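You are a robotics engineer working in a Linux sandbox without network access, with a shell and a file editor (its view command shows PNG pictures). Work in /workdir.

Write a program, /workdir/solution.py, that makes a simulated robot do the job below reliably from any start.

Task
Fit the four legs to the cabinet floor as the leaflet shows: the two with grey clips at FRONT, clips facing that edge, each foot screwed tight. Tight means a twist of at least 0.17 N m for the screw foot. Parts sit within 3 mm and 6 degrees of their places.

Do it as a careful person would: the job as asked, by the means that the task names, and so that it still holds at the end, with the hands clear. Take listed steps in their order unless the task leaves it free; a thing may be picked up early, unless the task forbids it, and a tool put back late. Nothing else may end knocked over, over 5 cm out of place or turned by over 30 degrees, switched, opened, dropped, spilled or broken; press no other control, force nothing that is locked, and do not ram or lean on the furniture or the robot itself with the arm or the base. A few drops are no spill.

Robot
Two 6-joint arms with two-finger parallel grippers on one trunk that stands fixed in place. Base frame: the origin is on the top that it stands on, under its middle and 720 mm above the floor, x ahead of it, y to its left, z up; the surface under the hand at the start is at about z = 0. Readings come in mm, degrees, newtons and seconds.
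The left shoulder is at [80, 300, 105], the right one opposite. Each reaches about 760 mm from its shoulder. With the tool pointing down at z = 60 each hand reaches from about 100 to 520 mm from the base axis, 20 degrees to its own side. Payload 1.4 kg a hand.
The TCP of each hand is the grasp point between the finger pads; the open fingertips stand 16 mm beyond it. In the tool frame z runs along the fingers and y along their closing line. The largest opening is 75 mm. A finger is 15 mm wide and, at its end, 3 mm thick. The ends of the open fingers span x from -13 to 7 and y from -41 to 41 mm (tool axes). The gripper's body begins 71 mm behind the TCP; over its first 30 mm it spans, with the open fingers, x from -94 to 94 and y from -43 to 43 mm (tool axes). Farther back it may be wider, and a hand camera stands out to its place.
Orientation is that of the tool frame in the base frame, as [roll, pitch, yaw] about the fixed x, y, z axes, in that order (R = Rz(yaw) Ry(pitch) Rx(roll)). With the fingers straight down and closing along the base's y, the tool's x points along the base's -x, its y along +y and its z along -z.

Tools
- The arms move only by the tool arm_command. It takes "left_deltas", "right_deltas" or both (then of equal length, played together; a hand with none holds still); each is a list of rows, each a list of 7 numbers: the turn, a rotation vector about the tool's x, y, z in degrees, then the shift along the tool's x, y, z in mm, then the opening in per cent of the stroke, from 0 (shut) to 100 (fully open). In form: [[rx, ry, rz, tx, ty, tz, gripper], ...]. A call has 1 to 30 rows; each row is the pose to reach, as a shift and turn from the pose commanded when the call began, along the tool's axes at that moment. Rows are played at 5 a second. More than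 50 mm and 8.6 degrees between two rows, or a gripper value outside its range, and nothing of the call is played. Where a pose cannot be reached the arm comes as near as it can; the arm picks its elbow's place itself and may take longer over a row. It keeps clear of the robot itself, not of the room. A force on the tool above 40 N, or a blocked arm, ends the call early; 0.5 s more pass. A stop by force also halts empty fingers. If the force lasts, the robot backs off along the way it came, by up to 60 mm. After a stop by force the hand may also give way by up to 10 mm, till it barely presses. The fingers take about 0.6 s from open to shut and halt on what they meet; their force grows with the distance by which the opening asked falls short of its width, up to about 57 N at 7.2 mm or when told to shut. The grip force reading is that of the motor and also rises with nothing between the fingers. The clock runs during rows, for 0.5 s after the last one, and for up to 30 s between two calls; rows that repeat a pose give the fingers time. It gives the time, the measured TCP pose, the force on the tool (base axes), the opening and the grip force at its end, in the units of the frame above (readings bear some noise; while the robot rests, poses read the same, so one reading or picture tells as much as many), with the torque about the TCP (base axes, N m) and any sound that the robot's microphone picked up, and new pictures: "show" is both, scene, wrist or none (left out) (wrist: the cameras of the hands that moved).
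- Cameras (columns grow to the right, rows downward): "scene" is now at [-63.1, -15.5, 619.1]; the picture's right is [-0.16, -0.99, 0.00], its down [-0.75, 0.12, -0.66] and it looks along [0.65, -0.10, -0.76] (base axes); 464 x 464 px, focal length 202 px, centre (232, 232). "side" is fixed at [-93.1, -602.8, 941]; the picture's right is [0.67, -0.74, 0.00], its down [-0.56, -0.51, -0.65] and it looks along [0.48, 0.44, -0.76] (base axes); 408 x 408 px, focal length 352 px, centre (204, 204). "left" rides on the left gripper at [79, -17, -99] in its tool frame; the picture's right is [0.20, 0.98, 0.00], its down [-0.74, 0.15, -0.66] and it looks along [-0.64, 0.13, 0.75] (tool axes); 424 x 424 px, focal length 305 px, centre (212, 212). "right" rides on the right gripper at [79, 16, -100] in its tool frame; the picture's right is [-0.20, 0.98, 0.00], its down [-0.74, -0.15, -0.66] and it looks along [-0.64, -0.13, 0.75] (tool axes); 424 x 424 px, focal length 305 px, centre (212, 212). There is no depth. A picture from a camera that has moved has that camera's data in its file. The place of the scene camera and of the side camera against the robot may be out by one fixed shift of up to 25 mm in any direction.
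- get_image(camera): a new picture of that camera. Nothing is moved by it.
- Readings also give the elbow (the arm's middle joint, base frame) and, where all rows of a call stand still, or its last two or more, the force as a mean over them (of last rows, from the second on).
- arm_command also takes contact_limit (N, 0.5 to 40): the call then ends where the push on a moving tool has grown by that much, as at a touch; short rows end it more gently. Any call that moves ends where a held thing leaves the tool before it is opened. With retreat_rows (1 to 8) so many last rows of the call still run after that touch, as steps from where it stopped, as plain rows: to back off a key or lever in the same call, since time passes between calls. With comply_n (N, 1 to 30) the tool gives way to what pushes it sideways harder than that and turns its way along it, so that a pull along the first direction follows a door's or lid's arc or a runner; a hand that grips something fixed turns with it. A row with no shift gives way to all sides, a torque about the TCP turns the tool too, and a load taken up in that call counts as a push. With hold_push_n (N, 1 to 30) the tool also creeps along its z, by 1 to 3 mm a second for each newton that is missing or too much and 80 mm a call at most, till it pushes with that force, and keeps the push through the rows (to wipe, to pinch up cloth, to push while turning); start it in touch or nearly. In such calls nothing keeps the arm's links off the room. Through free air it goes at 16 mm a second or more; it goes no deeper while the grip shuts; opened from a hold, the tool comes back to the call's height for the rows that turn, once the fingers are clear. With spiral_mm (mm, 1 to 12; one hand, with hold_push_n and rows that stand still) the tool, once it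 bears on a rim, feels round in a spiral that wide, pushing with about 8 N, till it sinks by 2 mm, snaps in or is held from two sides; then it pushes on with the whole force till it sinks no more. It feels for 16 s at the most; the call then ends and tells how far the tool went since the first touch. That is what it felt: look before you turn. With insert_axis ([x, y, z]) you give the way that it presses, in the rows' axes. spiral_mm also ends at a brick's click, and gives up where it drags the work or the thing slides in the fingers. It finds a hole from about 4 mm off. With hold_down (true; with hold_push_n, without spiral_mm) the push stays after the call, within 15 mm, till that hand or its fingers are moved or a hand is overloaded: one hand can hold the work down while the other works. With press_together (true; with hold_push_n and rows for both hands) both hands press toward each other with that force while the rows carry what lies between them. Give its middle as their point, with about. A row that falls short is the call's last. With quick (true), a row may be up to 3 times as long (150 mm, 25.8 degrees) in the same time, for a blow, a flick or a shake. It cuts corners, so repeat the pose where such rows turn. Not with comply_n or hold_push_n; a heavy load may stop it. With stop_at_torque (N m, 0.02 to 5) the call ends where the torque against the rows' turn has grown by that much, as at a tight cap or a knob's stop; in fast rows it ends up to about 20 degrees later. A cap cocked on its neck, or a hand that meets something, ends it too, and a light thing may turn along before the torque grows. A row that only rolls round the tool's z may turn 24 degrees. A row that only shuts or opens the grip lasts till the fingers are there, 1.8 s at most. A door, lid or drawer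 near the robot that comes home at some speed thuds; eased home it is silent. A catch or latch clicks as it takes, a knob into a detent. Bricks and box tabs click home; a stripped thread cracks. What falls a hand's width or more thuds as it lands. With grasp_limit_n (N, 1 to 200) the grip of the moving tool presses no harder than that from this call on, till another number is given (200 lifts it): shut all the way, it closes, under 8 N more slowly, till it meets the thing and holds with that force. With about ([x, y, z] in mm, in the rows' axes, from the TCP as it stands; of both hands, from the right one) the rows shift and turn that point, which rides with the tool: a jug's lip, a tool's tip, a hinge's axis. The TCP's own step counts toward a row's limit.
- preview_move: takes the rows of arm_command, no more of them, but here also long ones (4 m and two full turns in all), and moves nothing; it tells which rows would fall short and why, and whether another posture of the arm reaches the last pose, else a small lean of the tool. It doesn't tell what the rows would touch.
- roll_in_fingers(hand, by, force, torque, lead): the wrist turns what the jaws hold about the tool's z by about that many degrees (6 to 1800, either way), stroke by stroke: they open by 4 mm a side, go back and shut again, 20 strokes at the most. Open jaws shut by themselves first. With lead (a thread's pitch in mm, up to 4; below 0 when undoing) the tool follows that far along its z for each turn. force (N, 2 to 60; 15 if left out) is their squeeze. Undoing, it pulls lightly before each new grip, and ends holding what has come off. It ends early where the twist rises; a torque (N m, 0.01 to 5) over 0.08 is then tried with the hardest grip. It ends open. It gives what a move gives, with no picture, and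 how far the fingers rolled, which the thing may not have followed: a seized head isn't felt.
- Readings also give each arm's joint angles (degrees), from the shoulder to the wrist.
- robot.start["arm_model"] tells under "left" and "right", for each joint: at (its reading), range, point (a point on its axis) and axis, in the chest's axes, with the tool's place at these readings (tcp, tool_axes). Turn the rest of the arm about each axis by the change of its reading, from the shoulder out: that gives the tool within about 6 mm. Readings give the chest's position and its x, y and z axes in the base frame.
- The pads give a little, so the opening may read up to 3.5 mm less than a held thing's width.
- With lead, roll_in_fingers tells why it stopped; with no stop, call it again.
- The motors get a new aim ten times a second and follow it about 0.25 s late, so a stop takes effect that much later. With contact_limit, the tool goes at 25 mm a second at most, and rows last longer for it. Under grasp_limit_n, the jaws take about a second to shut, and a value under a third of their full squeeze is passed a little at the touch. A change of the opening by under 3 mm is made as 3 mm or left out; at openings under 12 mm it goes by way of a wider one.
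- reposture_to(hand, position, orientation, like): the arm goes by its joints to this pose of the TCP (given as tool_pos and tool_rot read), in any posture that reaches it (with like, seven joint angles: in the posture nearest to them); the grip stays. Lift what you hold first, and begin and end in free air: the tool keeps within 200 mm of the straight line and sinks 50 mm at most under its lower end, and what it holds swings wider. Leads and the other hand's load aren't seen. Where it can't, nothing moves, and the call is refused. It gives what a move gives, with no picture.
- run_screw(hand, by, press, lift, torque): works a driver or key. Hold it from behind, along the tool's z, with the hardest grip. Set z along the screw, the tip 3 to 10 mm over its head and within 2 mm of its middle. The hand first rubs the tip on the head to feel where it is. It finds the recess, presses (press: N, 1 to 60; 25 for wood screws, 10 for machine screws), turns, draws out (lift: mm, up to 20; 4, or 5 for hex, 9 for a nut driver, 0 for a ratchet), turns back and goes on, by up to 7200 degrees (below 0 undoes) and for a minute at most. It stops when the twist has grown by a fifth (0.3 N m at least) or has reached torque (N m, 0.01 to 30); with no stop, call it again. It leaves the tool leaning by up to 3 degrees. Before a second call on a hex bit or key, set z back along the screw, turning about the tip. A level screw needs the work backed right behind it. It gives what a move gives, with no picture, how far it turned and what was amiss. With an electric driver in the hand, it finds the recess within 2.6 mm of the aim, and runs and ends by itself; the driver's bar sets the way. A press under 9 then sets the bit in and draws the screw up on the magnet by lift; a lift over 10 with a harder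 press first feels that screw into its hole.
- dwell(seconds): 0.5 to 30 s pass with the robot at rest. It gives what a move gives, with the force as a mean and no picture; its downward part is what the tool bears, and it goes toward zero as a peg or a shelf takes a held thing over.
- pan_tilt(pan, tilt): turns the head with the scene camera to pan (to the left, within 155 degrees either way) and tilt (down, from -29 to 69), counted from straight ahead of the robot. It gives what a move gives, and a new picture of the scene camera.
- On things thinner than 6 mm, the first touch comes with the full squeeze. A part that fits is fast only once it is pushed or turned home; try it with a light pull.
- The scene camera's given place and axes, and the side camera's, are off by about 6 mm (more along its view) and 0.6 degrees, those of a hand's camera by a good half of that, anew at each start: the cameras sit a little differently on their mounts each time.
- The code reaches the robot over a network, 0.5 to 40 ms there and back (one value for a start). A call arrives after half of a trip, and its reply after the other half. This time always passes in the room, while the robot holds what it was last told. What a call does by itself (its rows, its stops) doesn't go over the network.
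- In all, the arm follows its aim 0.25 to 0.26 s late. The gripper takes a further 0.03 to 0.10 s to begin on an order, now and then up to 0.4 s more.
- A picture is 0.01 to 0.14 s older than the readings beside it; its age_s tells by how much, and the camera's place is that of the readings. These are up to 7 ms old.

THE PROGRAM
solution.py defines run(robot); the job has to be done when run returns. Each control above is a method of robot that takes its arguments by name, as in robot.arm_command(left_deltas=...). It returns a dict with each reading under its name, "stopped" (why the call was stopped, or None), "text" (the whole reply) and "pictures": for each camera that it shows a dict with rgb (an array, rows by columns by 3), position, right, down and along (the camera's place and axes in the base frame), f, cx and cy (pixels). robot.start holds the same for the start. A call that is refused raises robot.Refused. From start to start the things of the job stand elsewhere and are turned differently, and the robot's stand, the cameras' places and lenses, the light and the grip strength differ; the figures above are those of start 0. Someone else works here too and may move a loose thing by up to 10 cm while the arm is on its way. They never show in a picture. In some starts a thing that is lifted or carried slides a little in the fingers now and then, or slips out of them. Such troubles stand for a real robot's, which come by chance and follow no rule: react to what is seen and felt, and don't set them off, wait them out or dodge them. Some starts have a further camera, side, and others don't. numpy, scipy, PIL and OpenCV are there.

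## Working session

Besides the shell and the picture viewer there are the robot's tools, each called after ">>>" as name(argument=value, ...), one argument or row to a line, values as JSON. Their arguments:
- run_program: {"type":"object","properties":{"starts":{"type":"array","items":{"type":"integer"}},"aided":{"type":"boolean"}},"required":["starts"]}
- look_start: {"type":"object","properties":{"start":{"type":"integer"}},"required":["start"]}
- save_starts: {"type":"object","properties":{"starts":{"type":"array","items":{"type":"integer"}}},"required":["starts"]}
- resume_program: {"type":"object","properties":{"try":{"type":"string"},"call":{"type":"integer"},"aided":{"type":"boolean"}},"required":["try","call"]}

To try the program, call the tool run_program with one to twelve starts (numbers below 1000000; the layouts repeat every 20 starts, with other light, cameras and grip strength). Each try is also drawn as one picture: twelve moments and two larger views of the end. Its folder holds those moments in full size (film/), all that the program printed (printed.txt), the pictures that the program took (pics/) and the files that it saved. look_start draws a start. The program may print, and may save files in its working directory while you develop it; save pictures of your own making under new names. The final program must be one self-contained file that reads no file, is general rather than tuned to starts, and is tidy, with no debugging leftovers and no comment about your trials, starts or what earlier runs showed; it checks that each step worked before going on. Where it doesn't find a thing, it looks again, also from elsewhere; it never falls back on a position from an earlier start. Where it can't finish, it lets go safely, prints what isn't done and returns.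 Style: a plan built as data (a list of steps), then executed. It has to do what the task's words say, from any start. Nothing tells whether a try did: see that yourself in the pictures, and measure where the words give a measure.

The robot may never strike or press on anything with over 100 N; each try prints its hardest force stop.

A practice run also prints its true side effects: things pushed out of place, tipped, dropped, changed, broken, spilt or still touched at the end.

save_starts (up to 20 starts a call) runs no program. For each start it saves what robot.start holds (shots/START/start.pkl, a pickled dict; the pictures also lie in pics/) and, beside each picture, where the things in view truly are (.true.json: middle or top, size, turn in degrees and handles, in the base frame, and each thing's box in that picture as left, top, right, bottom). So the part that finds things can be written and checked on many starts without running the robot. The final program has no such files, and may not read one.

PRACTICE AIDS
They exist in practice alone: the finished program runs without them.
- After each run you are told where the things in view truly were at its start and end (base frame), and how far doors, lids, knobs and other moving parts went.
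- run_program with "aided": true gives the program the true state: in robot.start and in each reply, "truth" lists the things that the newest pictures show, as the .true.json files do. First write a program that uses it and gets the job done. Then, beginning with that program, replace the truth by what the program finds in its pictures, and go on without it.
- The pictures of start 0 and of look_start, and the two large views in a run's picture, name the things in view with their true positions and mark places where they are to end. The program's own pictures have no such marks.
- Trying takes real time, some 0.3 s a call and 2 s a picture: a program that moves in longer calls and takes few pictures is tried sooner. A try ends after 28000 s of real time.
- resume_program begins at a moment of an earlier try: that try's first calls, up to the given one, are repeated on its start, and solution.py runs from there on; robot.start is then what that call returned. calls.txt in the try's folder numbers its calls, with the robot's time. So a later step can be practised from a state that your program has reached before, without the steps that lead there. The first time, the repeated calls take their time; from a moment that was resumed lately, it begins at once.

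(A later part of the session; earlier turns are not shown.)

```bash
cd /workdir; sed -n '/does not go in/,$p' runs/017_start4/log.txt | grep -vE "fit (clip|panel) .* support|recognise|find_spots|check_panel|^> (fit|choose)" | sed -E 's/ +/ /g; s/; the commanded.*//; s/Mz [-0-9.]+//' | cut -c1-175 | head -90
```

```text
MISHAP insert the clip leg does not go in
MISHAP fit the clip leg does not go in
> put_down
< resting_pose [ 285. -431. 0.] tilt 0 cpu 0.7
 68 r t223 rows 16 at [ 282.3 -429.2 106.4] hd 0 err 0.6 1.7 F [-0.2, 0.3, -1.6]  w 30.8 
 69 r t225 rows 9 at [ 281.3 -430.6 75.3] hd 0 err 0.4 6.4 F [0.4, 1.6, -0.3]  w 30.8 {'contact_limit': 5} stopped in row 9 (right hand): the force on the tool changed by as m
 70 r t226 rows 1 at [ 281.3 -430.6 75.3] hd 0 err 0.0 0.0 F [-0.5, 0.3, 0.3]  w 30.8 
 71 r t227 rows 1 at [ 281.9 -430.7 75.6] hd 0 err 0.0 0.7 F [-0.1, -0.2, 0.0]  w 54.7 
 72 r t228 rows 4 at [ 269.3 -431.5 117.4] hd 0 err 0.2 1.4 F [0.0, 0.2, -0.2]  w 54.7 
< put_down cpu 1.0
> search clip leg
 73 r t232 rows 16 at [ 263.3 -368.6 159.5] hd -69 err 0.5 0.6 F [0.6, -0.4, 0.3]  w 54.7 
 74 r t234 rows 8 at [ 233.9 -400.2 162.7] hd -30 err 0.2 0.7 F [-0.1, 0.0, -0.1]  w 54.7 
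 75 r t237 rows 8 at [ 219.8 -440.6 159.7] hd 10 err 0.3 0.6 F [-0.2, 0.9, 0.0]  w 54.7 
< search clip leg cpu 5.3
FOUND clip leg at [ 284.6 -428.2 47.9] tilt 1 axis hd 113 yaw -72.4 est-true [2.2 0.3 2.8] tilt 1.4 true tilt 0 yaw -163.0 true at [298.0, -428.0, 45.0]
 76 r t245 rows 15 at [ 233.2 -126.5 178.4] hd 42 err 0.6 2.7 F [0.0, 0.4, -0.3]  w 54.7 
< choose_grasp clip leg right worth 16.1 at [-1.8 -0.7 72.5] lean 15 fits True cpu 0.3
> pick clip leg
 77 r t250 rows 17 at [ 275.6 -416.5 119.3] hd -52 err 0.3 1.0 F [0.0, 0.3, 0.8]  w 54.7 
 78 r t251 rows 2 at [ 275.9 -414.9 119.2] hd -52 err 0.2 0.4 F [0.1, -0.3, -0.2]  w 54.7 
 79 r t254 rows 5 at [ 283.2 -425.3 76.5] hd -52 err 0.3 0.7 F [0.5, -0.7, 0.0]  w 54.7 {'contact_limit': 10} 
 80 r t255 rows 1 at [ 283.3 -425.1 76.1] hd -52 err 0.3 0.6 F [0.0, 0.6, 0.8]  w 30.8 
 81 r t256 rows 4 at [ 282.5 -425.1 109.9] hd -53 err 0.3 1.5 F [-0.2, 0.3, -1.1]  w 30.8 
< pick clip leg cpu 0.5
> insert front right
 82 r t260 rows 15 at [ 261.9 -196.6 163.7] hd 7 err 12.6 47.9 F [-1.0, -0.9, -0.5]  w 0.0 stopped in row 12 (right hand): the held thing left the tool
MISHAP insert the clip leg slipped out of the right hand
MISHAP fit the clip leg slipped out of the right hand
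 83 r t261 rows 1 at [ 262. -196.7 163.6] hd 7 err 0.0 0.2 F [-0.9, -0.3, 0.2]  w 75.0 
> search clip leg
 84 r t262 rows 5 at [ 201.7 -178.1 158.8] hd -15 err 0.2 0.7 F [0.1, 0.1, 0.0]  w 75.0 
 85 r t265 rows 8 at [ 210.2 -219. 163. ] hd 24 err 0.5 0.8 F [1.3, 1.1, 0.5]  w 75.0 
 86 r t267 rows 6 at [ 220.5 -245.2 159.3] hd 50 err 0.2 0.3 F [0.1, 1.5, 0.4]  w 75.0 
 87 r t272 rows 18 at [ 291. -211.8 150.5] hd -43 err 0.6 1.5 F [1.0, 0.5, 0.1]  w 75.0 
 88 r t275 rows 13 at [ 289.5 -245.4 153.5] hd 12 err 0.3 0.9 F [0.7, -0.2, 0.5]  w 75.0 
 89 r t278 rows 12 at [ 305.4 -273.8 150.8] hd 67 err 0.2 0.4 F [1.5, 1.0, 0.3]  w 75.0 
< search clip leg cpu 10.3
FOUND clip leg at [ 342. -229.3 38.2] tilt 106 axis hd -133 yaw 56.4 est-true [ 0.3 -0.3 1.7] tilt 105.7 true tilt 77 yaw -45.0 true at [358.0, -234.0, 41.0]
 90 r t289 rows 8 at [ 234.3 -127.9 177.8] hd 42 err 0.6 1.9 F [-0.2, -0.1, -0.3]  w 75.0 
< choose_grasp clip leg right worth -15.5 at [-9. 1.6 85.5] lean 75 fits False cpu 1.8
> pick clip leg
 91 r t294 rows 10 at [ 308.7 -284.5 74. ] hd 51 err 0.2 1.9 F [-0.1, 0.1, -0.2]  w 55.9 
MISHAP pick the clip leg is not where it was
MISHAP fit the clip leg is not where it was
> search clip leg
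 92 r t297 rows 12 at [ 286.7 -238.3 180.7] hd 6 err 0.5 1.1 F [-0.2, -0.1, 0.0]  w 55.9 
 93 r t300 rows 11 at [ 293.9 -183.7 158.8] hd -42 err 0.6 0.9 F [0.2, -1.0, -0.3]  w 55.9 
 94 r t303 rows 11 at [ 284.1 -241. 162.6] hd 13 err 0.6 0.7 F [0.6, 0.9, 0.2]  w 55.9 
 95 r t306 rows 11 at [ 315.6 -288.9 159.3] hd 68 err 0.3 0.3 F [0.3, 0.0, 0.1]  w 55.9 
 96 r t333 rows 13 at [ 266.9 -172.1 194.3] hd -1 err 0.2 0.5 F [0.5, 0.2, 0.2]  w 55.9 
 97 r t336 rows 6 at [ 278.3 -195.5 198.4] hd 24 err 0.4 1.4 F [-0.4, 0.2, -0.6]  w 55.9 
 98 r t338 rows 6 at [ 286.9 -219.8 194.3] hd 49 err 0.3 1.1 F [-0.1, 0.4, -0.6]  w 55.9 
< search clip leg cpu 30.8
FOUND clip leg at [ 342. -229.4 37. ] tilt 104 axis hd -133 yaw 61.3 est-true [ 0.4 -0.4 0.5] tilt 103.9 true tilt 77 yaw -45.0 true at [358.0, -234.0, 41.0]
 99 r t345 rows 6 at [ 235.2 -127.6 177.8] hd 41 err 0.4 1.5 F [-0.1, -0.3, -0.4]  w 55.9 
< choose_grasp clip leg right worth -22.2 at [-9. 1.6 85.5] lean 75 fits False cpu 2.6
> pick clip leg
 100 r t351 rows 10 at [ 308.6 -284. 74.9] hd 50 err 0.1 0.9 F [-0.8, -0.1, 0.4]  w 55.9 
 101 r t352 rows 2 at [ 307.6 -283.7 74.4] hd 50 err 0.4 0.5 F [1.2, -0.3, 0.4]  w 55.9 
 102 r t355 rows 4 at [ 316.6 -261.9 37.7] hd 51 err 1.0 2.0 F [-1.0, -0.2, 0.3]  w 55.9 {'contact_limit': 10} 
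 103 r t356 rows 2 at [ 316.1 -260.5 36.9] hd 50 err 0.3 1.3 F [0.2, -2.0, 6.5]  w 55.9 {'contact_limit': 10} 
 104 r t356 rows 1 at [ 317.2 -258.6 38.9] hd 51 err 1.0 4.3 F [-0.1, -1.8, 9.7]  w 25.5 
 105 r t358 rows 1 at [ 317. -258.2 38.9] hd 51 err 1.3 4.5 F [0.4, -1.0, 0.0]  w 55.4 
 106 r t359 rows 5 at [ 306.4 -284. 72.5] hd 50 err 1.7 5.5 F [0.3, 0.1, -0.6]  w 55.4 
MISHAP pick the fingers missed the clip leg
MISHAP fit the fingers missed the clip leg
> search clip leg
 107 r t362 rows 11 at [ 284.5 -246.3 168.3] hd 12 err 0.3 0.7 F [0.1, -0.8, 0.2]  w 55.4 
 108 r t365 rows 11 at [ 294.9 -183.4 159.6] hd -42 err 0.4 1.0 F [-0.4, -0.7, 1.0]  w 55.4 
 109 r t368 rows 11 at [ 284. -241.3 162.9] hd 12 err 0.6 0.9 F [-0.3, 0.7, 0.2]  w 55.4 
 110 r t371 rows 11 at [ 316.5 -289. 159.3] hd 68 err 0.3 1.2 F [-0.8, 0.1, -0.5]  w 55.4 
< search clip leg cpu 17.2
FOUND clip leg at [ 346. -223.2 38.6] tilt 107 axis hd -136 yaw 50.8 est-true [0.1 0.7 1.1] tilt 107.2 true tilt 75 yaw -46.0 true at [362.0, -229.0, 42.0]
 111 r t390 rows 9 at [ 235.1 -128.3 178.3] hd 41 err 0.5 1.5 F [-0.6, 0.5, 0.2]  w 55.4 
< choose_grasp clip leg right worth -23.2 at [-4.8 1.8 71.4] lean 85 fits False cpu 2.3
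> pick clip leg
 112 r t398 rows 19 at [ 323.1 -190.1 205.3] hd -70 err 0.4 0.9 F [-1.5, 0.5, -0.7]  w 55.4 
 113 r t402 rows 18 at [ 328.1 -267.1 74.4] hd -129 err 0.3 0.9 F [-0.4, -0.7, 0.7]  w 55.4 
 114 r t403 rows 2 at [ 323.7 -263.6 71.6] hd -134 err 0.5 1.1 F [0.9, 0.8, 0.0]  w 55.4 
MISHAP pick the right arm cannot reach so far
MISHAP fit the right arm cannot reach so far
> search clip leg
 115 r t406 rows 12 at [ 315.3 -217.1 172.3] hd -94 err 0.7 1.3 F [-0.2, -0.5, -0.6]  w 55.4 
 116 r t409 rows 12 at [ 297.1 -177.4 159.5] hd -41 err 0.5 0.6 F [-0.2, 0.3, 0.5]  w 55.4 
 117 r t412 rows 11 at [ 287.8 -234.9 163.1] hd 14 err 0.6 1.0 F [1.5, 0.3, 0.8]  w 55.4 
 118 r t415 rows 11 at [ 319.7 -281.4 158.6] hd 69 err 0.3 1.0 F [-0.9, 0.6, 0.6]  w 55.4 
 119 r t443 rows 12 at [ 331.5 -243.1 175.1] hd 1 err 0.7 1.0 F [-0.7, 0.2, -0.4]  w 55.4 
 120 r t446 rows 11 at [ 371.6 -205.9 148.6] hd -49 err 0.5 1.8 F [0.6, 0.0, 0.7]  w 55.4 
 121 r t449 rows 11 at [ 364.9 -259.9 181.2] hd 7 err 0.3 1.5 F [-1.2, 1.2, -0.1]  w 55.4 
```

```bash
cd /workdir && ls && wc -l src/*.py && cat src/a_geometry.py src/b_vision.py
```

```text
__pycache__
cases
dev
make.sh
old
pics
runs
shots
solution.py
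src
start0
tools_list.py
  264 src/a_geometry.py
  390 src/b_vision.py
   85 src/c_arm.py
  274 src/d_motion.py
  156 src/e_grasps.py
  455 src/f_job.py
 1624 total
"""Fits four legs and their screw feet to a cabinet floor, in the order of the leaflet.

Lengths are in mm, angles in degrees, poses are 4 x 4 matrices (or stacks of them). The arms'
readings are some degrees out, so each arm first measures its own errors against the panel with
its hand camera. Every part is then found by fitting its outline to pictures. A part that slips
out of the fingers is searched for and set upright again, in as many grasps as that takes.
"""
from collections import Counter, namedtuple
from contextlib import suppress
from dataclasses import dataclass
from itertools import product

import cv2
import numpy as np
from scipy.linalg import block_diag
from scipy.ndimage import map_coordinates
from scipy.optimize import least_squares
from scipy.spatial.transform import Rotation

# ---------------------------------------------------------------------------- poses

X, Y, Z = np.eye(3)


def rotation(vector):
    """The matrix of a rotation vector."""
    vector = np.radians(vector)
    angle = np.linalg.norm(vector, axis=-1)[..., None, None]
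    cross = vector[..., [[0, 2, 1], [2, 0, 0], [1, 0, 0]]] * [[0, -1, 1], [1, 0, -1], [-1, 1, 0]]
    return np.eye(3) + np.sinc(angle / np.pi) * cross + np.sinc(angle / 2 / np.pi) ** 2 / 2 * cross @ cross


def turn_of(frame):
    """The rotation vector of a pose or a matrix."""
    turns = Rotation.from_matrix(frame[..., :3, :3].reshape(-1, 3, 3)).as_rotvec()
    return np.degrees(turns).reshape(*frame.shape[:-2], 3)


def pose(position=(0, 0, 0), axes=np.eye(3)):
    result = np.zeros(np.broadcast_shapes(np.shape(position)[:-1], axes.shape[:-2]) + (4, 4))
    result[..., :3, :3], result[..., :3, 3], result[..., 3, 3] = axes, position, 1
    return result


def turned(angle, axis=Z):
    return pose(axes=rotation(np.multiply.outer(angle, axis)))


def nudge(step):
    """The pose for a rotation vector followed by a shift."""
    return pose(step[..., 3:], rotation(step[..., :3]))


def inverse(frame):
    axes = frame[..., :3, :3].swapaxes(-1, -2)
    return pose(-(axes @ frame[..., :3, 3:])[..., 0], axes)


def step_between(first, second):
    """The turn and shift, in the axes of the first pose, that lead to the second."""
    change = inverse(first) @ second
    return np.concatenate([turn_of(change), change[..., :3, 3]], -1)


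def carry(frame, points):
    """Points given in a frame, in the axes that the frame itself is given in."""
    shift = frame[:3, 3] if frame.ndim == 2 else frame[..., None, :3, 3]
    return np.asarray(points, float) @ frame[..., :3, :3].swapaxes(-1, -2) + shift


def raised(frame, height):
    return pose(np.multiply.outer(height, Z)) @ frame


def drawn_back(frame, distance):
    return frame @ pose(np.multiply.outer(distance, -Z))


def heading_of(vector):
    return np.degrees(np.arctan2(vector[..., 1], vector[..., 0]))


def tilt_of(frame):
    return np.degrees(np.arccos(np.clip(frame[..., 2, 2], -1, 1)))


def wrapped(angle, period=360):
    return (angle + period / 2) % period - period / 2


def hand_pose(position, heading, lean):
    """Fingers down, the camera looking toward heading, the fingertips leaning that way too."""
    return pose(position) @ turned(heading) @ turned(180 - np.asarray(lean), Y)


def length(vectors):
    return np.linalg.norm(vectors, axis=-1)


def unit(vectors):
    return vectors / (length(vectors)[..., None] + 1e-9)


def lattice(*values):
    """All combinations of the values, one in each row."""
    return np.stack(np.meshgrid(*values, indexing="ij"), -1).reshape(-1, len(values)).astype(float)


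# ---------------------------------------------------------------------------- shapes of the kit

BOARD_TOP, PANEL_TOP, SOCKET_TOP = 12.0, 30.0, 51.0
PANEL_HALF = (120.0, 132.0)          # the panel's x runs from its FRONT edge to its back
SOCKETS = {"front left": (-75, 90), "front right": (-75, -90), "rear left": (75, 90), "rear right": (75, -90)}
LEG_LENGTH, PEG_LENGTH, FOOT_LENGTH, HEAD_MIDDLE = 90.0, 18.0, 42.7, 35.5
STEM_LENGTH, PLAIN_STEM, PITCH = 20.0, 8.0, 3.0     # the stem drops PLAIN_STEM deep before its thread bites
KIT = {"clip leg": 2, "plain leg": 2, "foot": 4}

BACKGROUND, DARK, GREY, HIDDEN = range(4)
Mark = namedtuple("Mark", "corners solid outside_brighter")     # a flat polygon on top of a solid
Shape = namedtuple("Shape", "solids marks")


class Solid:
    """A convex piece. Its corners outline it; the box or upright cylinder round them keeps the arms off."""

    def __init__(self, corners, tone=DARK, is_round=False, ripple=0.0):
        self.corners, self.tone, self.is_round, self.ripple = corners, tone, is_round, ripple
        self.middle = (corners.max(0) + corners.min(0)) / 2
        self.half = (corners.max(0) - corners.min(0)) / 2

    def distance(self, points):
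        x, y, z = np.moveaxis(abs(points - self.middle) - self.half, -1, 0)
        if self.is_round:
            x, y = np.hypot(x + self.half[0], y + self.half[1]) - self.half[0], -1e3
        outside = np.sqrt(np.maximum(x, 0) ** 2 + np.maximum(y, 0) ** 2 + np.maximum(z, 0) ** 2)
        return outside + np.minimum(np.maximum(np.maximum(x, y), z), 0)


def ring(radius, z, middle=(0, 0), count=32):
    angle = np.arange(count) * 2 * np.pi / count
    return np.c_[middle[0] + radius * np.cos(angle), middle[1] + radius * np.sin(angle), np.full(count, z)]


def drum(*profile, middle=(0, 0), **looks):
    """A round solid from (radius, height) pairs."""
    return Solid(np.vstack([ring(radius, z, middle) for radius, z in profile]), is_round=True, **looks)


def block(half_x, half_y, zs, middle=(0, 0), **looks):
    return Solid(lattice((-half_x, half_x), (-half_y, half_y), zs) + [*middle, 0], **looks)


def panel_shape():
    solids, marks = [], []
    for x, y in SOCKETS.values():
        for dx, dy in ((26, 0), (-26, 0), (0, 26), (0, -26)):
            marks.append(Mark(ring(3.4, 33.9, (x + dx, y + dy), 16), len(solids), -1))
        solids.append(drum((32.9, PANEL_TOP), (32.9, 32.4), middle=(x, y)))
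        marks.append(Mark(block(13.45, 13.45, [SOCKET_TOP], (x, y)).corners, len(solids), 1))
        solids.append(block(17.1, 17.1, (33, SOCKET_TOP), (x, y)))
    return Shape(solids, marks)


def leg_shape(tube_bottom, *more):
    tube = drum((15.9, tube_bottom), (15.9, LEG_LENGTH))
    shoulder = drum((18.7, PEG_LENGTH), (18.7, 21), (16, 23))
    bore, rim = Mark(ring(11.25, LEG_LENGTH - 0.8), 0, 1), Mark(ring(15.9, LEG_LENGTH), 0, -1)
    return Shape([tube, shoulder, block(13, 13, (0, PEG_LENGTH)), *more], [bore, rim])


def foot_shape():
    head = drum((25.4, 30), (25.4, 41.2), ripple=0.8)
    pad = drum((21.5, 41.2), (21.5, FOOT_LENGTH))
    cone, collar = drum((16, 23.5), (24, 30)), drum((15, STEM_LENGTH), (15, 23.5))
    stem = drum((8.5, 0), (10, 2), (10, STEM_LENGTH), ripple=0.3)
    rims = [Mark(ring(25.4, 41.2), 0, -1), Mark(ring(21.5, FOOT_LENGTH), 1, -1)]
    return Shape([head, pad, cone, collar, stem], rims)


SHAPES = {
    "panel": panel_shape(),
    "plain leg": leg_shape(23),
    "clip leg": leg_shape(52, drum((15.9, 23), (15.9, 37)), drum((18.6, 37), (18.6, 52), tone=GREY),
                          block(1.9, 19.7, (32, 57.5), (-26.1, 0), tone=GREY)),
    "foot": foot_shape(),
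}


def panel_border():
    """Points on the edge of the panel's top, and for each the way out of the panel."""
    points, outward = [], []
    for axis, side in product((0, 1), (-1, 1)):
        for along in np.arange(6 - PANEL_HALF[1 - axis], PANEL_HALF[1 - axis], 6):
            points.append(np.roll([side * PANEL_HALF[axis], along], axis))
            outward.append(np.roll([side, 0], axis))
    return np.c_[points, np.full(len(points), PANEL_TOP)], np.c_[outward, np.zeros(len(points))]


BORDER, BORDER_OUT = panel_border()


@dataclass(eq=False)
class Part:
    """A part's z runs up its axis from the end of its peg or stem; a clip faces along -x."""
    kind: str
    pose: np.ndarray

    @property
    def solids(self):
        return SHAPES[self.kind].solids

    @property
    def corners(self):
        return np.vstack([solid.corners for solid in self.solids])

    @property
    def core(self):
        """The middle of its bulk, in its own frame."""
        return Z * {"panel": PANEL_TOP, "foot": 29.0}.get(self.kind, LEG_LENGTH / 2)

    @property
    def place(self):
        return carry(self.pose, self.core)

    def lowest(self, frames):
        """The height of its lowest corner in each of these poses."""
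        return carry(frames, self.corners)[..., 2].min(-1)


# ---------------------------------------------------------------------------- shape of the gripper

STROKE = 75.0
# The corners of a finger that outline it for the hand camera: tool x, depth from the pad, tool z.
FINGER_OUTLINE = np.array([(-51.6, 2.33, -38.0), (-6.13, -0.24, 13.37), (6.85, 0.47, 15.89),
                           (6.85, 2.52, 15.89), (7.06, 7.44, -12.59), (7.22, 19.64, -42.0)])
FINGER_EDGES = [(0, 1, np.linspace(0.1, 0.93, 14)), (1, 2, np.linspace(0.2, 0.8, 4)),
                (3, 4, np.linspace(0.15, 0.85, 6)), (4, 5, np.linspace(0.1, 0.9, 12))]
FINGER_SECTIONS = [lattice((-7, 7), (0, 3), [16]), lattice((-28, 7), (0, 8), [-12]),
                   lattice((-70, 14), (0, 32), [-70])]
GRIPPER_BODY = lattice((-50, 22), (-90, 90), (-90, -61))
# Rows of balls that fill a finger: tool z, radius, first and last tool x, how many.
FINGER_ROWS = [(14.5, 1.5, -5.5, 5.5, 3), (7, 2.3, -11.5, 4.7, 3), (-2, 3.1, -17, 4, 4), (-12, 4, -24, 3, 4),
               (-24, 7, -33, 1, 4), (-40, 11, -45, -2, 4), (-60, 17, -80, -2, 4)]
# Balls round the gripper's rail and motor, with some room to spare: tool x, y, z and radius.
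BODY_BALLS = np.vstack([lattice((-80, -56, -32, -6), (-34, 0, 34), [-84], [20]),
                        lattice([-44], [0], (-112, -140), [40])])


def finger_solids(width):
    return [(np.vstack(FINGER_SECTIONS[i:i + 2]) + Y * width / 2) * [1, side, 1]
            for side in (-1, 1) for i in (0, 1)]


def finger_edges(width):
    """Points on the outlines of both fingers, with the way the outline runs at each."""
    points = np.array([FINGER_OUTLINE[a] * (1 - t) + FINGER_OUTLINE[b] * t
                       for a, b, spread in FINGER_EDGES for t in spread]) + Y * width / 2
    ways = np.array([FINGER_OUTLINE[b] - FINGER_OUTLINE[a] for a, b, spread in FINGER_EDGES for _ in spread])
    return np.vstack([points, points * [1, -1, 1]]), np.vstack([ways, ways * [-1, 1, -1]])


def finger_balls(width):
    return np.array([(x, side * (width / 2 + radius), z, radius) for side in (-1, 1)
                     for z, radius, first, last, count in FINGER_ROWS for x in np.linspace(first, last, count)])
# ---------------------------------------------------------------------------- pictures

SHADE, BLUE = 0, 1     # channels: black plastic is darkest in one, white and grey stand out in the other
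Edges = namedtuple("Edges", "points normals signs channels slack")
Fit = namedtuple("Fit", "pose support count")


class View:
    """A picture with the pose of its camera and, for a hand camera, of the gripper in it."""

    def __init__(self, picture, camera=None, tool=None, width=None, white=None):
        self.rgb = picture["rgb"].astype(np.float32)
        self.focal = picture["f"]
        self.centre = np.array([picture["cx"], picture["cy"]]) - 0.5
        self.size = np.array(self.rgb.shape[1::-1])
        self.camera = camera_pose(picture) if camera is None else camera
        self.to_camera = inverse(self.camera)
        gain = 200 / max(np.percentile(self.rgb[..., 1], 95), 60)
        self.channels = [cv2.GaussianBlur(self.rgb @ np.float32(mix) * gain, (0, 0), 0.6)
                         for mix in ((0.4, 0.7, -0.1), (0, 0.2, 0.8))]
        self.white = white
        self.body = self.mask([] if tool is None else [carry(tool, GRIPPER_BODY)])
        fingers = [] if tool is None else [carry(tool, solid) for solid in finger_solids(width)]
        self.gripper = self.body | self.mask(fingers)

    def local(self, points):
        return carry(self.to_camera, points)

    def pixels(self, local):
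        return self.centre + self.focal * local[..., :2] / np.maximum(local[..., 2:], 1)

    def project(self, points):
        return self.pixels(self.local(points))

    def scale(self, points):
        """Pixels to the mm at these points."""
        return self.focal / np.maximum(self.local(points)[..., 2], 40)

    def inside(self, pixels, margin=5):
        return ((pixels > margin) & (pixels < self.size - 1 - margin)).all(-1)

    def lookup(self, image, pixels):
        index = np.clip(np.rint(pixels), 0, self.size - 1).astype(int)
        return image[index[..., 1], index[..., 0]]

    def sees(self, points):
        local = self.local(points)
        pixels = self.pixels(local)
        return (local[..., 2] > 40) & self.inside(pixels) & ~self.lookup(self.gripper, pixels)

    def paint(self, image, corners, value):
        local = self.local(corners)
        if local[:, 2].min() > 15:
            fill(image, self.pixels(local), value)

    def mask(self, solids, margin=3):
        image = np.zeros(self.rgb.shape[:2], np.uint8)
        for corners in solids:
            self.paint(image, corners, 1)
        return cv2.dilate(image, np.ones((2 * margin + 1,) * 2, np.uint8)) > 0

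    def evidence(self, known):
        """Near 1 on black plastic that nothing known explains, less on grey, -1 on wood, green and white."""
        colour = cv2.GaussianBlur(self.rgb, (0, 0), 0.8) / np.float32(self.white)
        light = colour.mean(-1)
        blueness = (colour[..., 2] - colour[..., 1]) / (light + 0.1)
        neutral = (blueness + 0.17 - 0.11 * light) / 0.035
        value = np.clip(np.minimum(neutral, np.interp(light, (0.28, 0.4, 0.62, 0.78), (1, 0.4, 0.3, -1))), -1, 1)
        explained = self.mask([carry(part.pose, solid.corners) for part in known for solid in part.solids], 2)
        return np.where(explained | self.gripper, 0, value).astype(np.float32)

    def find_edges(self, pixels, normals, signs, channels, reach):
        """Offset along each normal of the likeliest edge, and a weight for its contrast."""
        steps = np.arange(-reach - 1.5, reach + 1.51, 0.5)
        spots = (pixels[:, None, None] + steps[:, None, None] * normals[:, None, None]
                 + np.array([-1, 0, 1])[:, None] * (normals[:, ::-1] * [1, -1])[:, None, None])
        profile = np.zeros(spots.shape[:2])
        for index, image in enumerate(self.channels):
            chosen = spots[channels == index]
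            profile[channels == index] = map_coordinates(
                image, [chosen[..., 1], chosen[..., 0]], order=1, mode="nearest").mean(-1)
        slope = profile[:, 2:] - profile[:, :-2]
        slope = np.where(signs[:, None] == 0, abs(slope), slope * signs[:, None])
< truncated lines 368-412 >
...ray([solid.tone for _, solid in placed] + [HIDDEN, BACKGROUND])
        self.nothing, own = len(placed) + 1, len(part.solids)
        self.owner = np.full(view.rgb.shape[:2], self.nothing, np.uint8)
        depths = [solid.distance(carry(inverse(at), view.camera[:3, 3])) for at, solid in placed]
        for index in np.argsort(depths)[::-1]:
            view.paint(self.owner, carry(placed[index][0], placed[index][1].corners), int(index))
        self.owner[view.body | (view.gripper & ((self.owner >= own) | (not held)))] = len(placed)

    def owners(self, points, normals, *distances):
        pixels = self.view.project(points)
        return [self.view.lookup(self.owner, pixels + distance * normals) for distance in distances]

    def stretches(self):
        """Stretches of edge: points, normals, which of them show, the step's sign, its channel, ripple."""
        view, frame, tones = self.view, self.frame, self.tones
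        for index, solid in enumerate(self.part.solids):
            points, normals = outline(view, carry(frame, solid.corners))
            inner, outer, beyond = self.owners(points, normals, -1.5, 2, 4.5)
            free = (inner == index) & (tones[outer] == tones[beyond])
            steps = {DARK: ((BACKGROUND, 1, SHADE), (GREY, 1, BLUE)),
                     GREY: ((BACKGROUND, 0, BLUE), (DARK, -1, BLUE))}[solid.tone]
            for tone, sign, channel in steps:
                yield points, normals, free & (tones[outer] == tone), sign, channel, solid.ripple
        for mark in SHAPES[self.part.kind].marks:
            corners = carry(frame, mark.corners)
            lit = mark.outside_brighter > 0 or tilt_of(frame) < 30
            if lit and unit(view.camera[:3, 3] - corners[0]) @ frame[:3, 2] > 0.2:
                points, normals = outline(view, corners)
                inner, outer = self.owners(points, normals, -2, 1.5)
                shown = (inner == mark.solid) & (outer == mark.solid)
                yield points, normals, shown, mark.outside_brighter, SHADE, self.part.solids[mark.solid].ripple
        if self.part.kind == "panel":
            points, outward = carry(frame, BORDER), BORDER_OUT @ frame[:3, :3].T
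            pixels = view.project(points)
            normals = unit(view.project(points + np.cross(outward, frame[:3, 2])) - pixels)[:, ::-1] * [1, -1]
            normals *= np.sign(((view.project(points + outward) - pixels) * normals).sum(1))[:, None]
            free = (np.array(self.owners(points, normals, -5, 0, 5)) == self.nothing).all(0)
            yield points, normals, free & (view.local(points)[:, 2] > 30), -1, BLUE, 0

    def edges(self):
        """The part's edges that should show as a step in brightness."""
        found = []
        for points, normals, shown, sign, channel, ripple in self.stretches():
            shown = shown & self.view.inside(self.view.project(points))
            found.append((points[shown], normals[shown], np.full(shown.sum(), sign),
                          np.full(shown.sum(), channel), 1 + ripple * self.view.scale(points[shown])))
        return Edges(*[np.concatenate(column) for column in zip(*found)])


def rough_step(view, edges, pivot, spread):
    """The small move about pivot that puts an outline best on the steps in the picture."""
    chosen = np.flatnonzero(edges.signs != 0)
    chosen = chosen[::max(1, len(chosen) // 120)]
    if len(chosen) < 12:
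        return np.zeros(6)
    points, normals = carry(inverse(pivot), edges.points[chosen]), edges.normals[chosen]
    random = np.random.default_rng(0)
    steps = random.normal(size=(2500, 6)) * spread * 1.3
    for gap, scatter in ((6, 0.3), (4, 0.15), (3, 0.07), (2, 0)):
        pixels = view.pixels(carry(view.to_camera @ pivot @ nudge(steps), points))
        blurred = np.dstack([cv2.GaussianBlur(image, (0, 0), gap / 2) for image in view.channels])
        contrast = view.lookup(blurred, pixels + gap * normals) - view.lookup(blurred, pixels - gap * normals)
        contrast = contrast[:, np.arange(len(chosen)), edges.channels[chosen]] * edges.signs[chosen]
        seen = view.inside(pixels) & ~view.lookup(view.body, pixels)
        score = (np.tanh(contrast / 40) * seen).mean(1) - 0.004 * ((steps / spread) ** 2).sum(1)
        best = steps[np.argsort(-score)[:30]]
        steps = np.vstack([best, np.repeat(best, 30, 0) + random.normal(size=(900, 6)) * spread * scatter])
    return best[0]


def edge_misses(sketch, pivot, step, shift, reach):
    """For each edge point: how far off it is found, its weight and slack, and its slopes by step and by shift."""
    view, edges = sketch.view, sketch.edges()
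    pixels = view.project(edges.points)
    offset, weight = view.find_edges(pixels + shift, edges.normals, edges.signs, edges.channels, reach)
    moves = pivot @ nudge(step + np.eye(6) * 0.01) @ inverse(pivot @ nudge(step))
    slopes = ((view.project(carry(moves, edges.points)) - pixels) * edges.normals).sum(-1).T / 0.01
    return offset, weight, edges.slack, slopes, edges.normals


def fit_part(views, part, others, spread, pivot=None, held=False, search=False):
    """Fits a part's pose to its edges. spread: how far it may have turned and shifted about pivot.

    As the camera's poses never quite agree, each of several pictures may shift a little too.
    """
    pivot = pose(part.place) if pivot is None else pivot
    relative = inverse(pivot) @ part.pose
    spreads = np.r_[spread, np.full(2 * len(views), 0.35 if len(views) > 1 else 0.001)]
    starts = [(np.zeros(6), (3, 3, 2.5)), (np.zeros(6), (7, 5, 3, 2.5, 2.5))]
    if search:
        edges = Sketch(views[0], part, part.pose, others, held).edges()
        starts.append((rough_step(views[0], edges, pivot, spreads[:6]), (7, 5, 3, 2.5, 2.5)))
    fits = [Fit(part.pose, 0.0, 0)]
    for step, reaches in starts:
        values = np.r_[step, np.zeros(2 * len(views))]
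        for reach in reaches:
            frame = pivot @ nudge(values[:6]) @ relative
            *columns, normals = zip(*[edge_misses(Sketch(view, part, frame, others, held), pivot, values[:6], shift, reach)
                                      for view, shift in zip(views, values[6:].reshape(-1, 2))])
            offset, weight, slack, slopes = map(np.concatenate, columns)
            slopes, change = np.c_[slopes, block_diag(*normals)], np.zeros(len(values))
            for _ in range(5):
                miss = (offset - slopes @ change) / slack
                trust = weight / slack ** 2 / (1 + (miss * 4 / reach) ** 2)
                change = np.linalg.solve(slopes.T @ (slopes * trust[:, None]) + np.diag(spreads ** -2),
                                         slopes.T @ (offset * trust) - values / spreads ** 2)
            values = values + change
        if len(miss) >= 20:
            support = np.mean((abs(miss) < 1) * np.minimum(2 * weight, 1))
            fits.append(Fit(pivot @ nudge(values[:6]) @ relative, support, len(miss)))
    return best_fit(fits)


def best_fit(fits):
    return max(fits, key=lambda fit: fit.support * fit.count ** 0.25)


def fit_mount(views, mount):
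    """The camera's place on the gripper, from the open fingers' outlines; also the root of its information."""
    spread, step = np.array([0.2, 0.2, 0.2, 2.2, 2.2, 4.0]), np.zeros(6)
    points, ways = finger_edges(STROKE)
    for reach in (22, 18, 14, 10, 7, 5, 3, 3):
        information, pull = np.diag(spread ** -2), -step / spread ** 2
        to_camera = inverse(mount @ nudge(step))
        shifted = inverse(mount @ nudge(step + np.eye(6) * 0.01))
        for view in views:
            pixels = view.pixels(carry(to_camera, points))
            normals = unit(view.pixels(carry(to_camera, points + 0.01 * ways)) - pixels)[:, ::-1] * [1, -1]
            offset, weight = view.find_edges(pixels, normals, np.ones(len(pixels)),
                                             np.full(len(pixels), SHADE), reach)
            weight *= view.inside(pixels) / (1 + (offset * 4 / reach) ** 2) * 6 / len(views)
            slopes = ((view.pixels(carry(shifted, points)) - pixels) * normals).sum(-1).T / 0.01
            information = information + slopes.T @ (slopes * weight[:, None])
            pull = pull + slopes.T @ (offset * weight)
        step = step + np.linalg.solve(information, pull)
    return mount @ nudge(step), np.linalg.cholesky(information).T


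# ---------------------------------------------------------------------------- searching


def find_panel(view):
    """The panel in a picture from afar: a white rectangle with four black sockets. Returns pose, score."""
    cell, reach = 3.0, 62
    xs, ys = np.arange(-100, 850, cell), np.arange(-650, 650, cell)
    pixels = view.project(lattice(xs, ys, [34])).reshape(len(xs), len(ys), 2).astype(np.float32)
    plan = cv2.remap(view.channels[BLUE], pixels[..., 0], pixels[..., 1], cv2.INTER_LINEAR, borderValue=90)
    offsets = np.arange(-reach, reach + 1) * cell
    patch = lattice(offsets, offsets, [0]).reshape(len(offsets), len(offsets), 3)
    best = (-1.0, None)
    for heading in np.arange(-90, 90, 3.0):
        local = abs(carry(turned(-heading), patch)[..., :2])
        template = np.where((local < PANEL_HALF).all(-1), 1.0, 0.4)
        template[length(local - SOCKETS["rear left"]) < 33] = 0
        mask = (local < np.add(PANEL_HALF, 15)).all(-1)
        template = ((template - template[mask].mean()) * mask).astype(np.float32)
        mask = mask.astype(np.float32)
        total, squares = (cv2.matchTemplate(image, mask, cv2.TM_CCORR) for image in (plan, plan ** 2))
        scatter = np.sqrt(np.maximum(squares - total ** 2 / mask.sum(), 100 * mask.sum()))
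        score = cv2.matchTemplate(plan, template, cv2.TM_CCORR) / scatter / np.linalg.norm(template)
        _, peak, _, (column, row) = cv2.minMaxLoc(score)
        if peak > best[0]:
            best = peak, pose((xs[row + reach], ys[column + reach], 0)) @ turned(heading)
    return best[1], best[0]


def panel_colours(view, panel, xs, ys):
    """The colours that a view shows on a patch of the panel's top."""
    points = carry(panel.pose, lattice(xs, ys, [PANEL_TOP]))
    return view.lookup(view.rgb, view.project(points[view.sees(points)]))


def ink_near_edge(views, panel, side):
    """How much print shows between the two sockets along one of the panel's long edges."""
    amounts = []
    for view in views:
        light = panel_colours(view, panel, side * np.arange(85, 115), np.arange(-32, 33)).sum(-1)
        if len(light) > 1500:
            amounts.append(1 - np.percentile(light, 4) / np.median(light))
    return np.median(amounts) if amounts else 0.0


def find_spots(views, known, middle, count):
    """Points near middle where the views agree on a part-sized patch of plastic that nothing known explains."""
    offsets = np.arange(-280, 281, 7)
    points = lattice(middle[0] + offsets, middle[1] + offsets, np.arange(10, 100, 9))
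    total, sightings = np.zeros(len(points)), np.zeros(len(points))
    for view in views:
        evidence, scale = view.evidence(known), view.scale(middle)
        patches = (cv2.GaussianBlur(evidence, (0, 0), 7 * scale)
                   - np.maximum(cv2.GaussianBlur(evidence, (0, 0), 45 * scale), 0))
        seen = view.sees(points)
        total[seen] += view.lookup(patches, view.project(points[seen]))
        sightings += seen
    score, spots = total / (sightings + 1) * (sightings > 1), []
    while len(spots) < count and score.max() > 0.15:
        spots.append(points[score.argmax()])
        score[length((points - spots[-1]) * [1, 1, 0.5]) < 40] = 0
    return spots


def covered(views, evidence, part, frames):
    """For each pose, the area of plastic that the part's silhouette covers, less that of other things.

    A clip may shine as brightly as those, so whatever it covers never counts against a pose.
    """
    total = np.zeros(len(frames))
    for view, values in zip(views, evidence):
        pixels = [view.project(carry(frames, solid.corners)) for solid in part.solids]
        every = np.concatenate(pixels, 1)
        lows = np.clip(every.min(1), 0, view.size).astype(int)
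        highs = np.clip(every.max(1) + 2, 0, view.size).astype(int)
        area = view.scale(part.place) ** -2
        for index, (low, high) in enumerate(zip(lows, highs)):
            window = values[low[1]:high[1], low[0]:high[0]]
            if window.size:
                tones = np.full(window.shape, BACKGROUND, np.uint8)
                for solid, corners in zip(part.solids, pixels):
                    fill(tones, corners[index] - low, solid.tone)
                total[index] += window[(tones == DARK) | ((tones == GREY) & (window > 0))].sum() * area
    return total


def match_silhouette(views, known, part, starts, spread, chains, floor):
    """Poses above a floor that cover the plastic well, best first, each climbed to from one of the best starts."""
    def afloat(frames):
        return raised(frames, np.maximum(floor - part.lowest(frames), 0))

    evidence = [view.evidence(known) for view in views]
    random, starts = np.random.default_rng(0), afloat(starts)
    frames = starts[np.argsort(-covered(views, evidence, part, starts))[:chains]]
    for share in np.geomspace(1, 0.1, 10):
        steps = random.normal(size=(20, 1, 6)) * spread * share
        steps[0] = 0
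        pivots = pose(carry(frames, [part.core])[:, 0])
        trials = afloat(pivots @ nudge(steps) @ inverse(pivots) @ frames)
        scores = covered(views, evidence, part, trials.reshape(-1, 4, 4)).reshape(trials.shape[:2])
        frames = trials[scores.argmax(0), np.arange(len(frames))]
    return frames[np.argsort(-scores.max(0))]


def filled_share(views, part, others):
    """How much of the part's tube or head shows plastic, in the view where that is least."""
    shares = []
    for view in views:
        values = view.evidence([other for other in others if other is not part])
        values = values[view.mask([carry(part.pose, part.solids[0].corners)], 0)]
        if np.count_nonzero(values) > max(150, 0.3 * len(values)):
            shares.append(np.mean(values[values != 0] > 0))
    return min(shares, default=0.0)


def band_contrast(views, part):
    """How many times brighter a leg's middle is than its tube, as it is where a clip's grey band or plate shows."""
    contrasts = []
    for view in views:
        facing = 17 * unit(carry(inverse(part.pose), view.camera[:3, 3]) * [1, 1, 0])
        lines = [carry(part.pose, facing + np.outer(heights, Z)) for heights in (range(40, 50), range(60, 86))]
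        band, tube = (view.project(line[view.sees(line)]) for line in lines)
        if len(band) == 10 and len(tube) > 10 and length(band[0] - band[-1]) > 3:
            band, tube = (view.lookup(view.channels[BLUE], pixels) + 10 for pixels in (band, tube))
            contrasts.append(np.median(band) / np.percentile(tube, 30))
    return np.median(contrasts) if contrasts else np.nan
```

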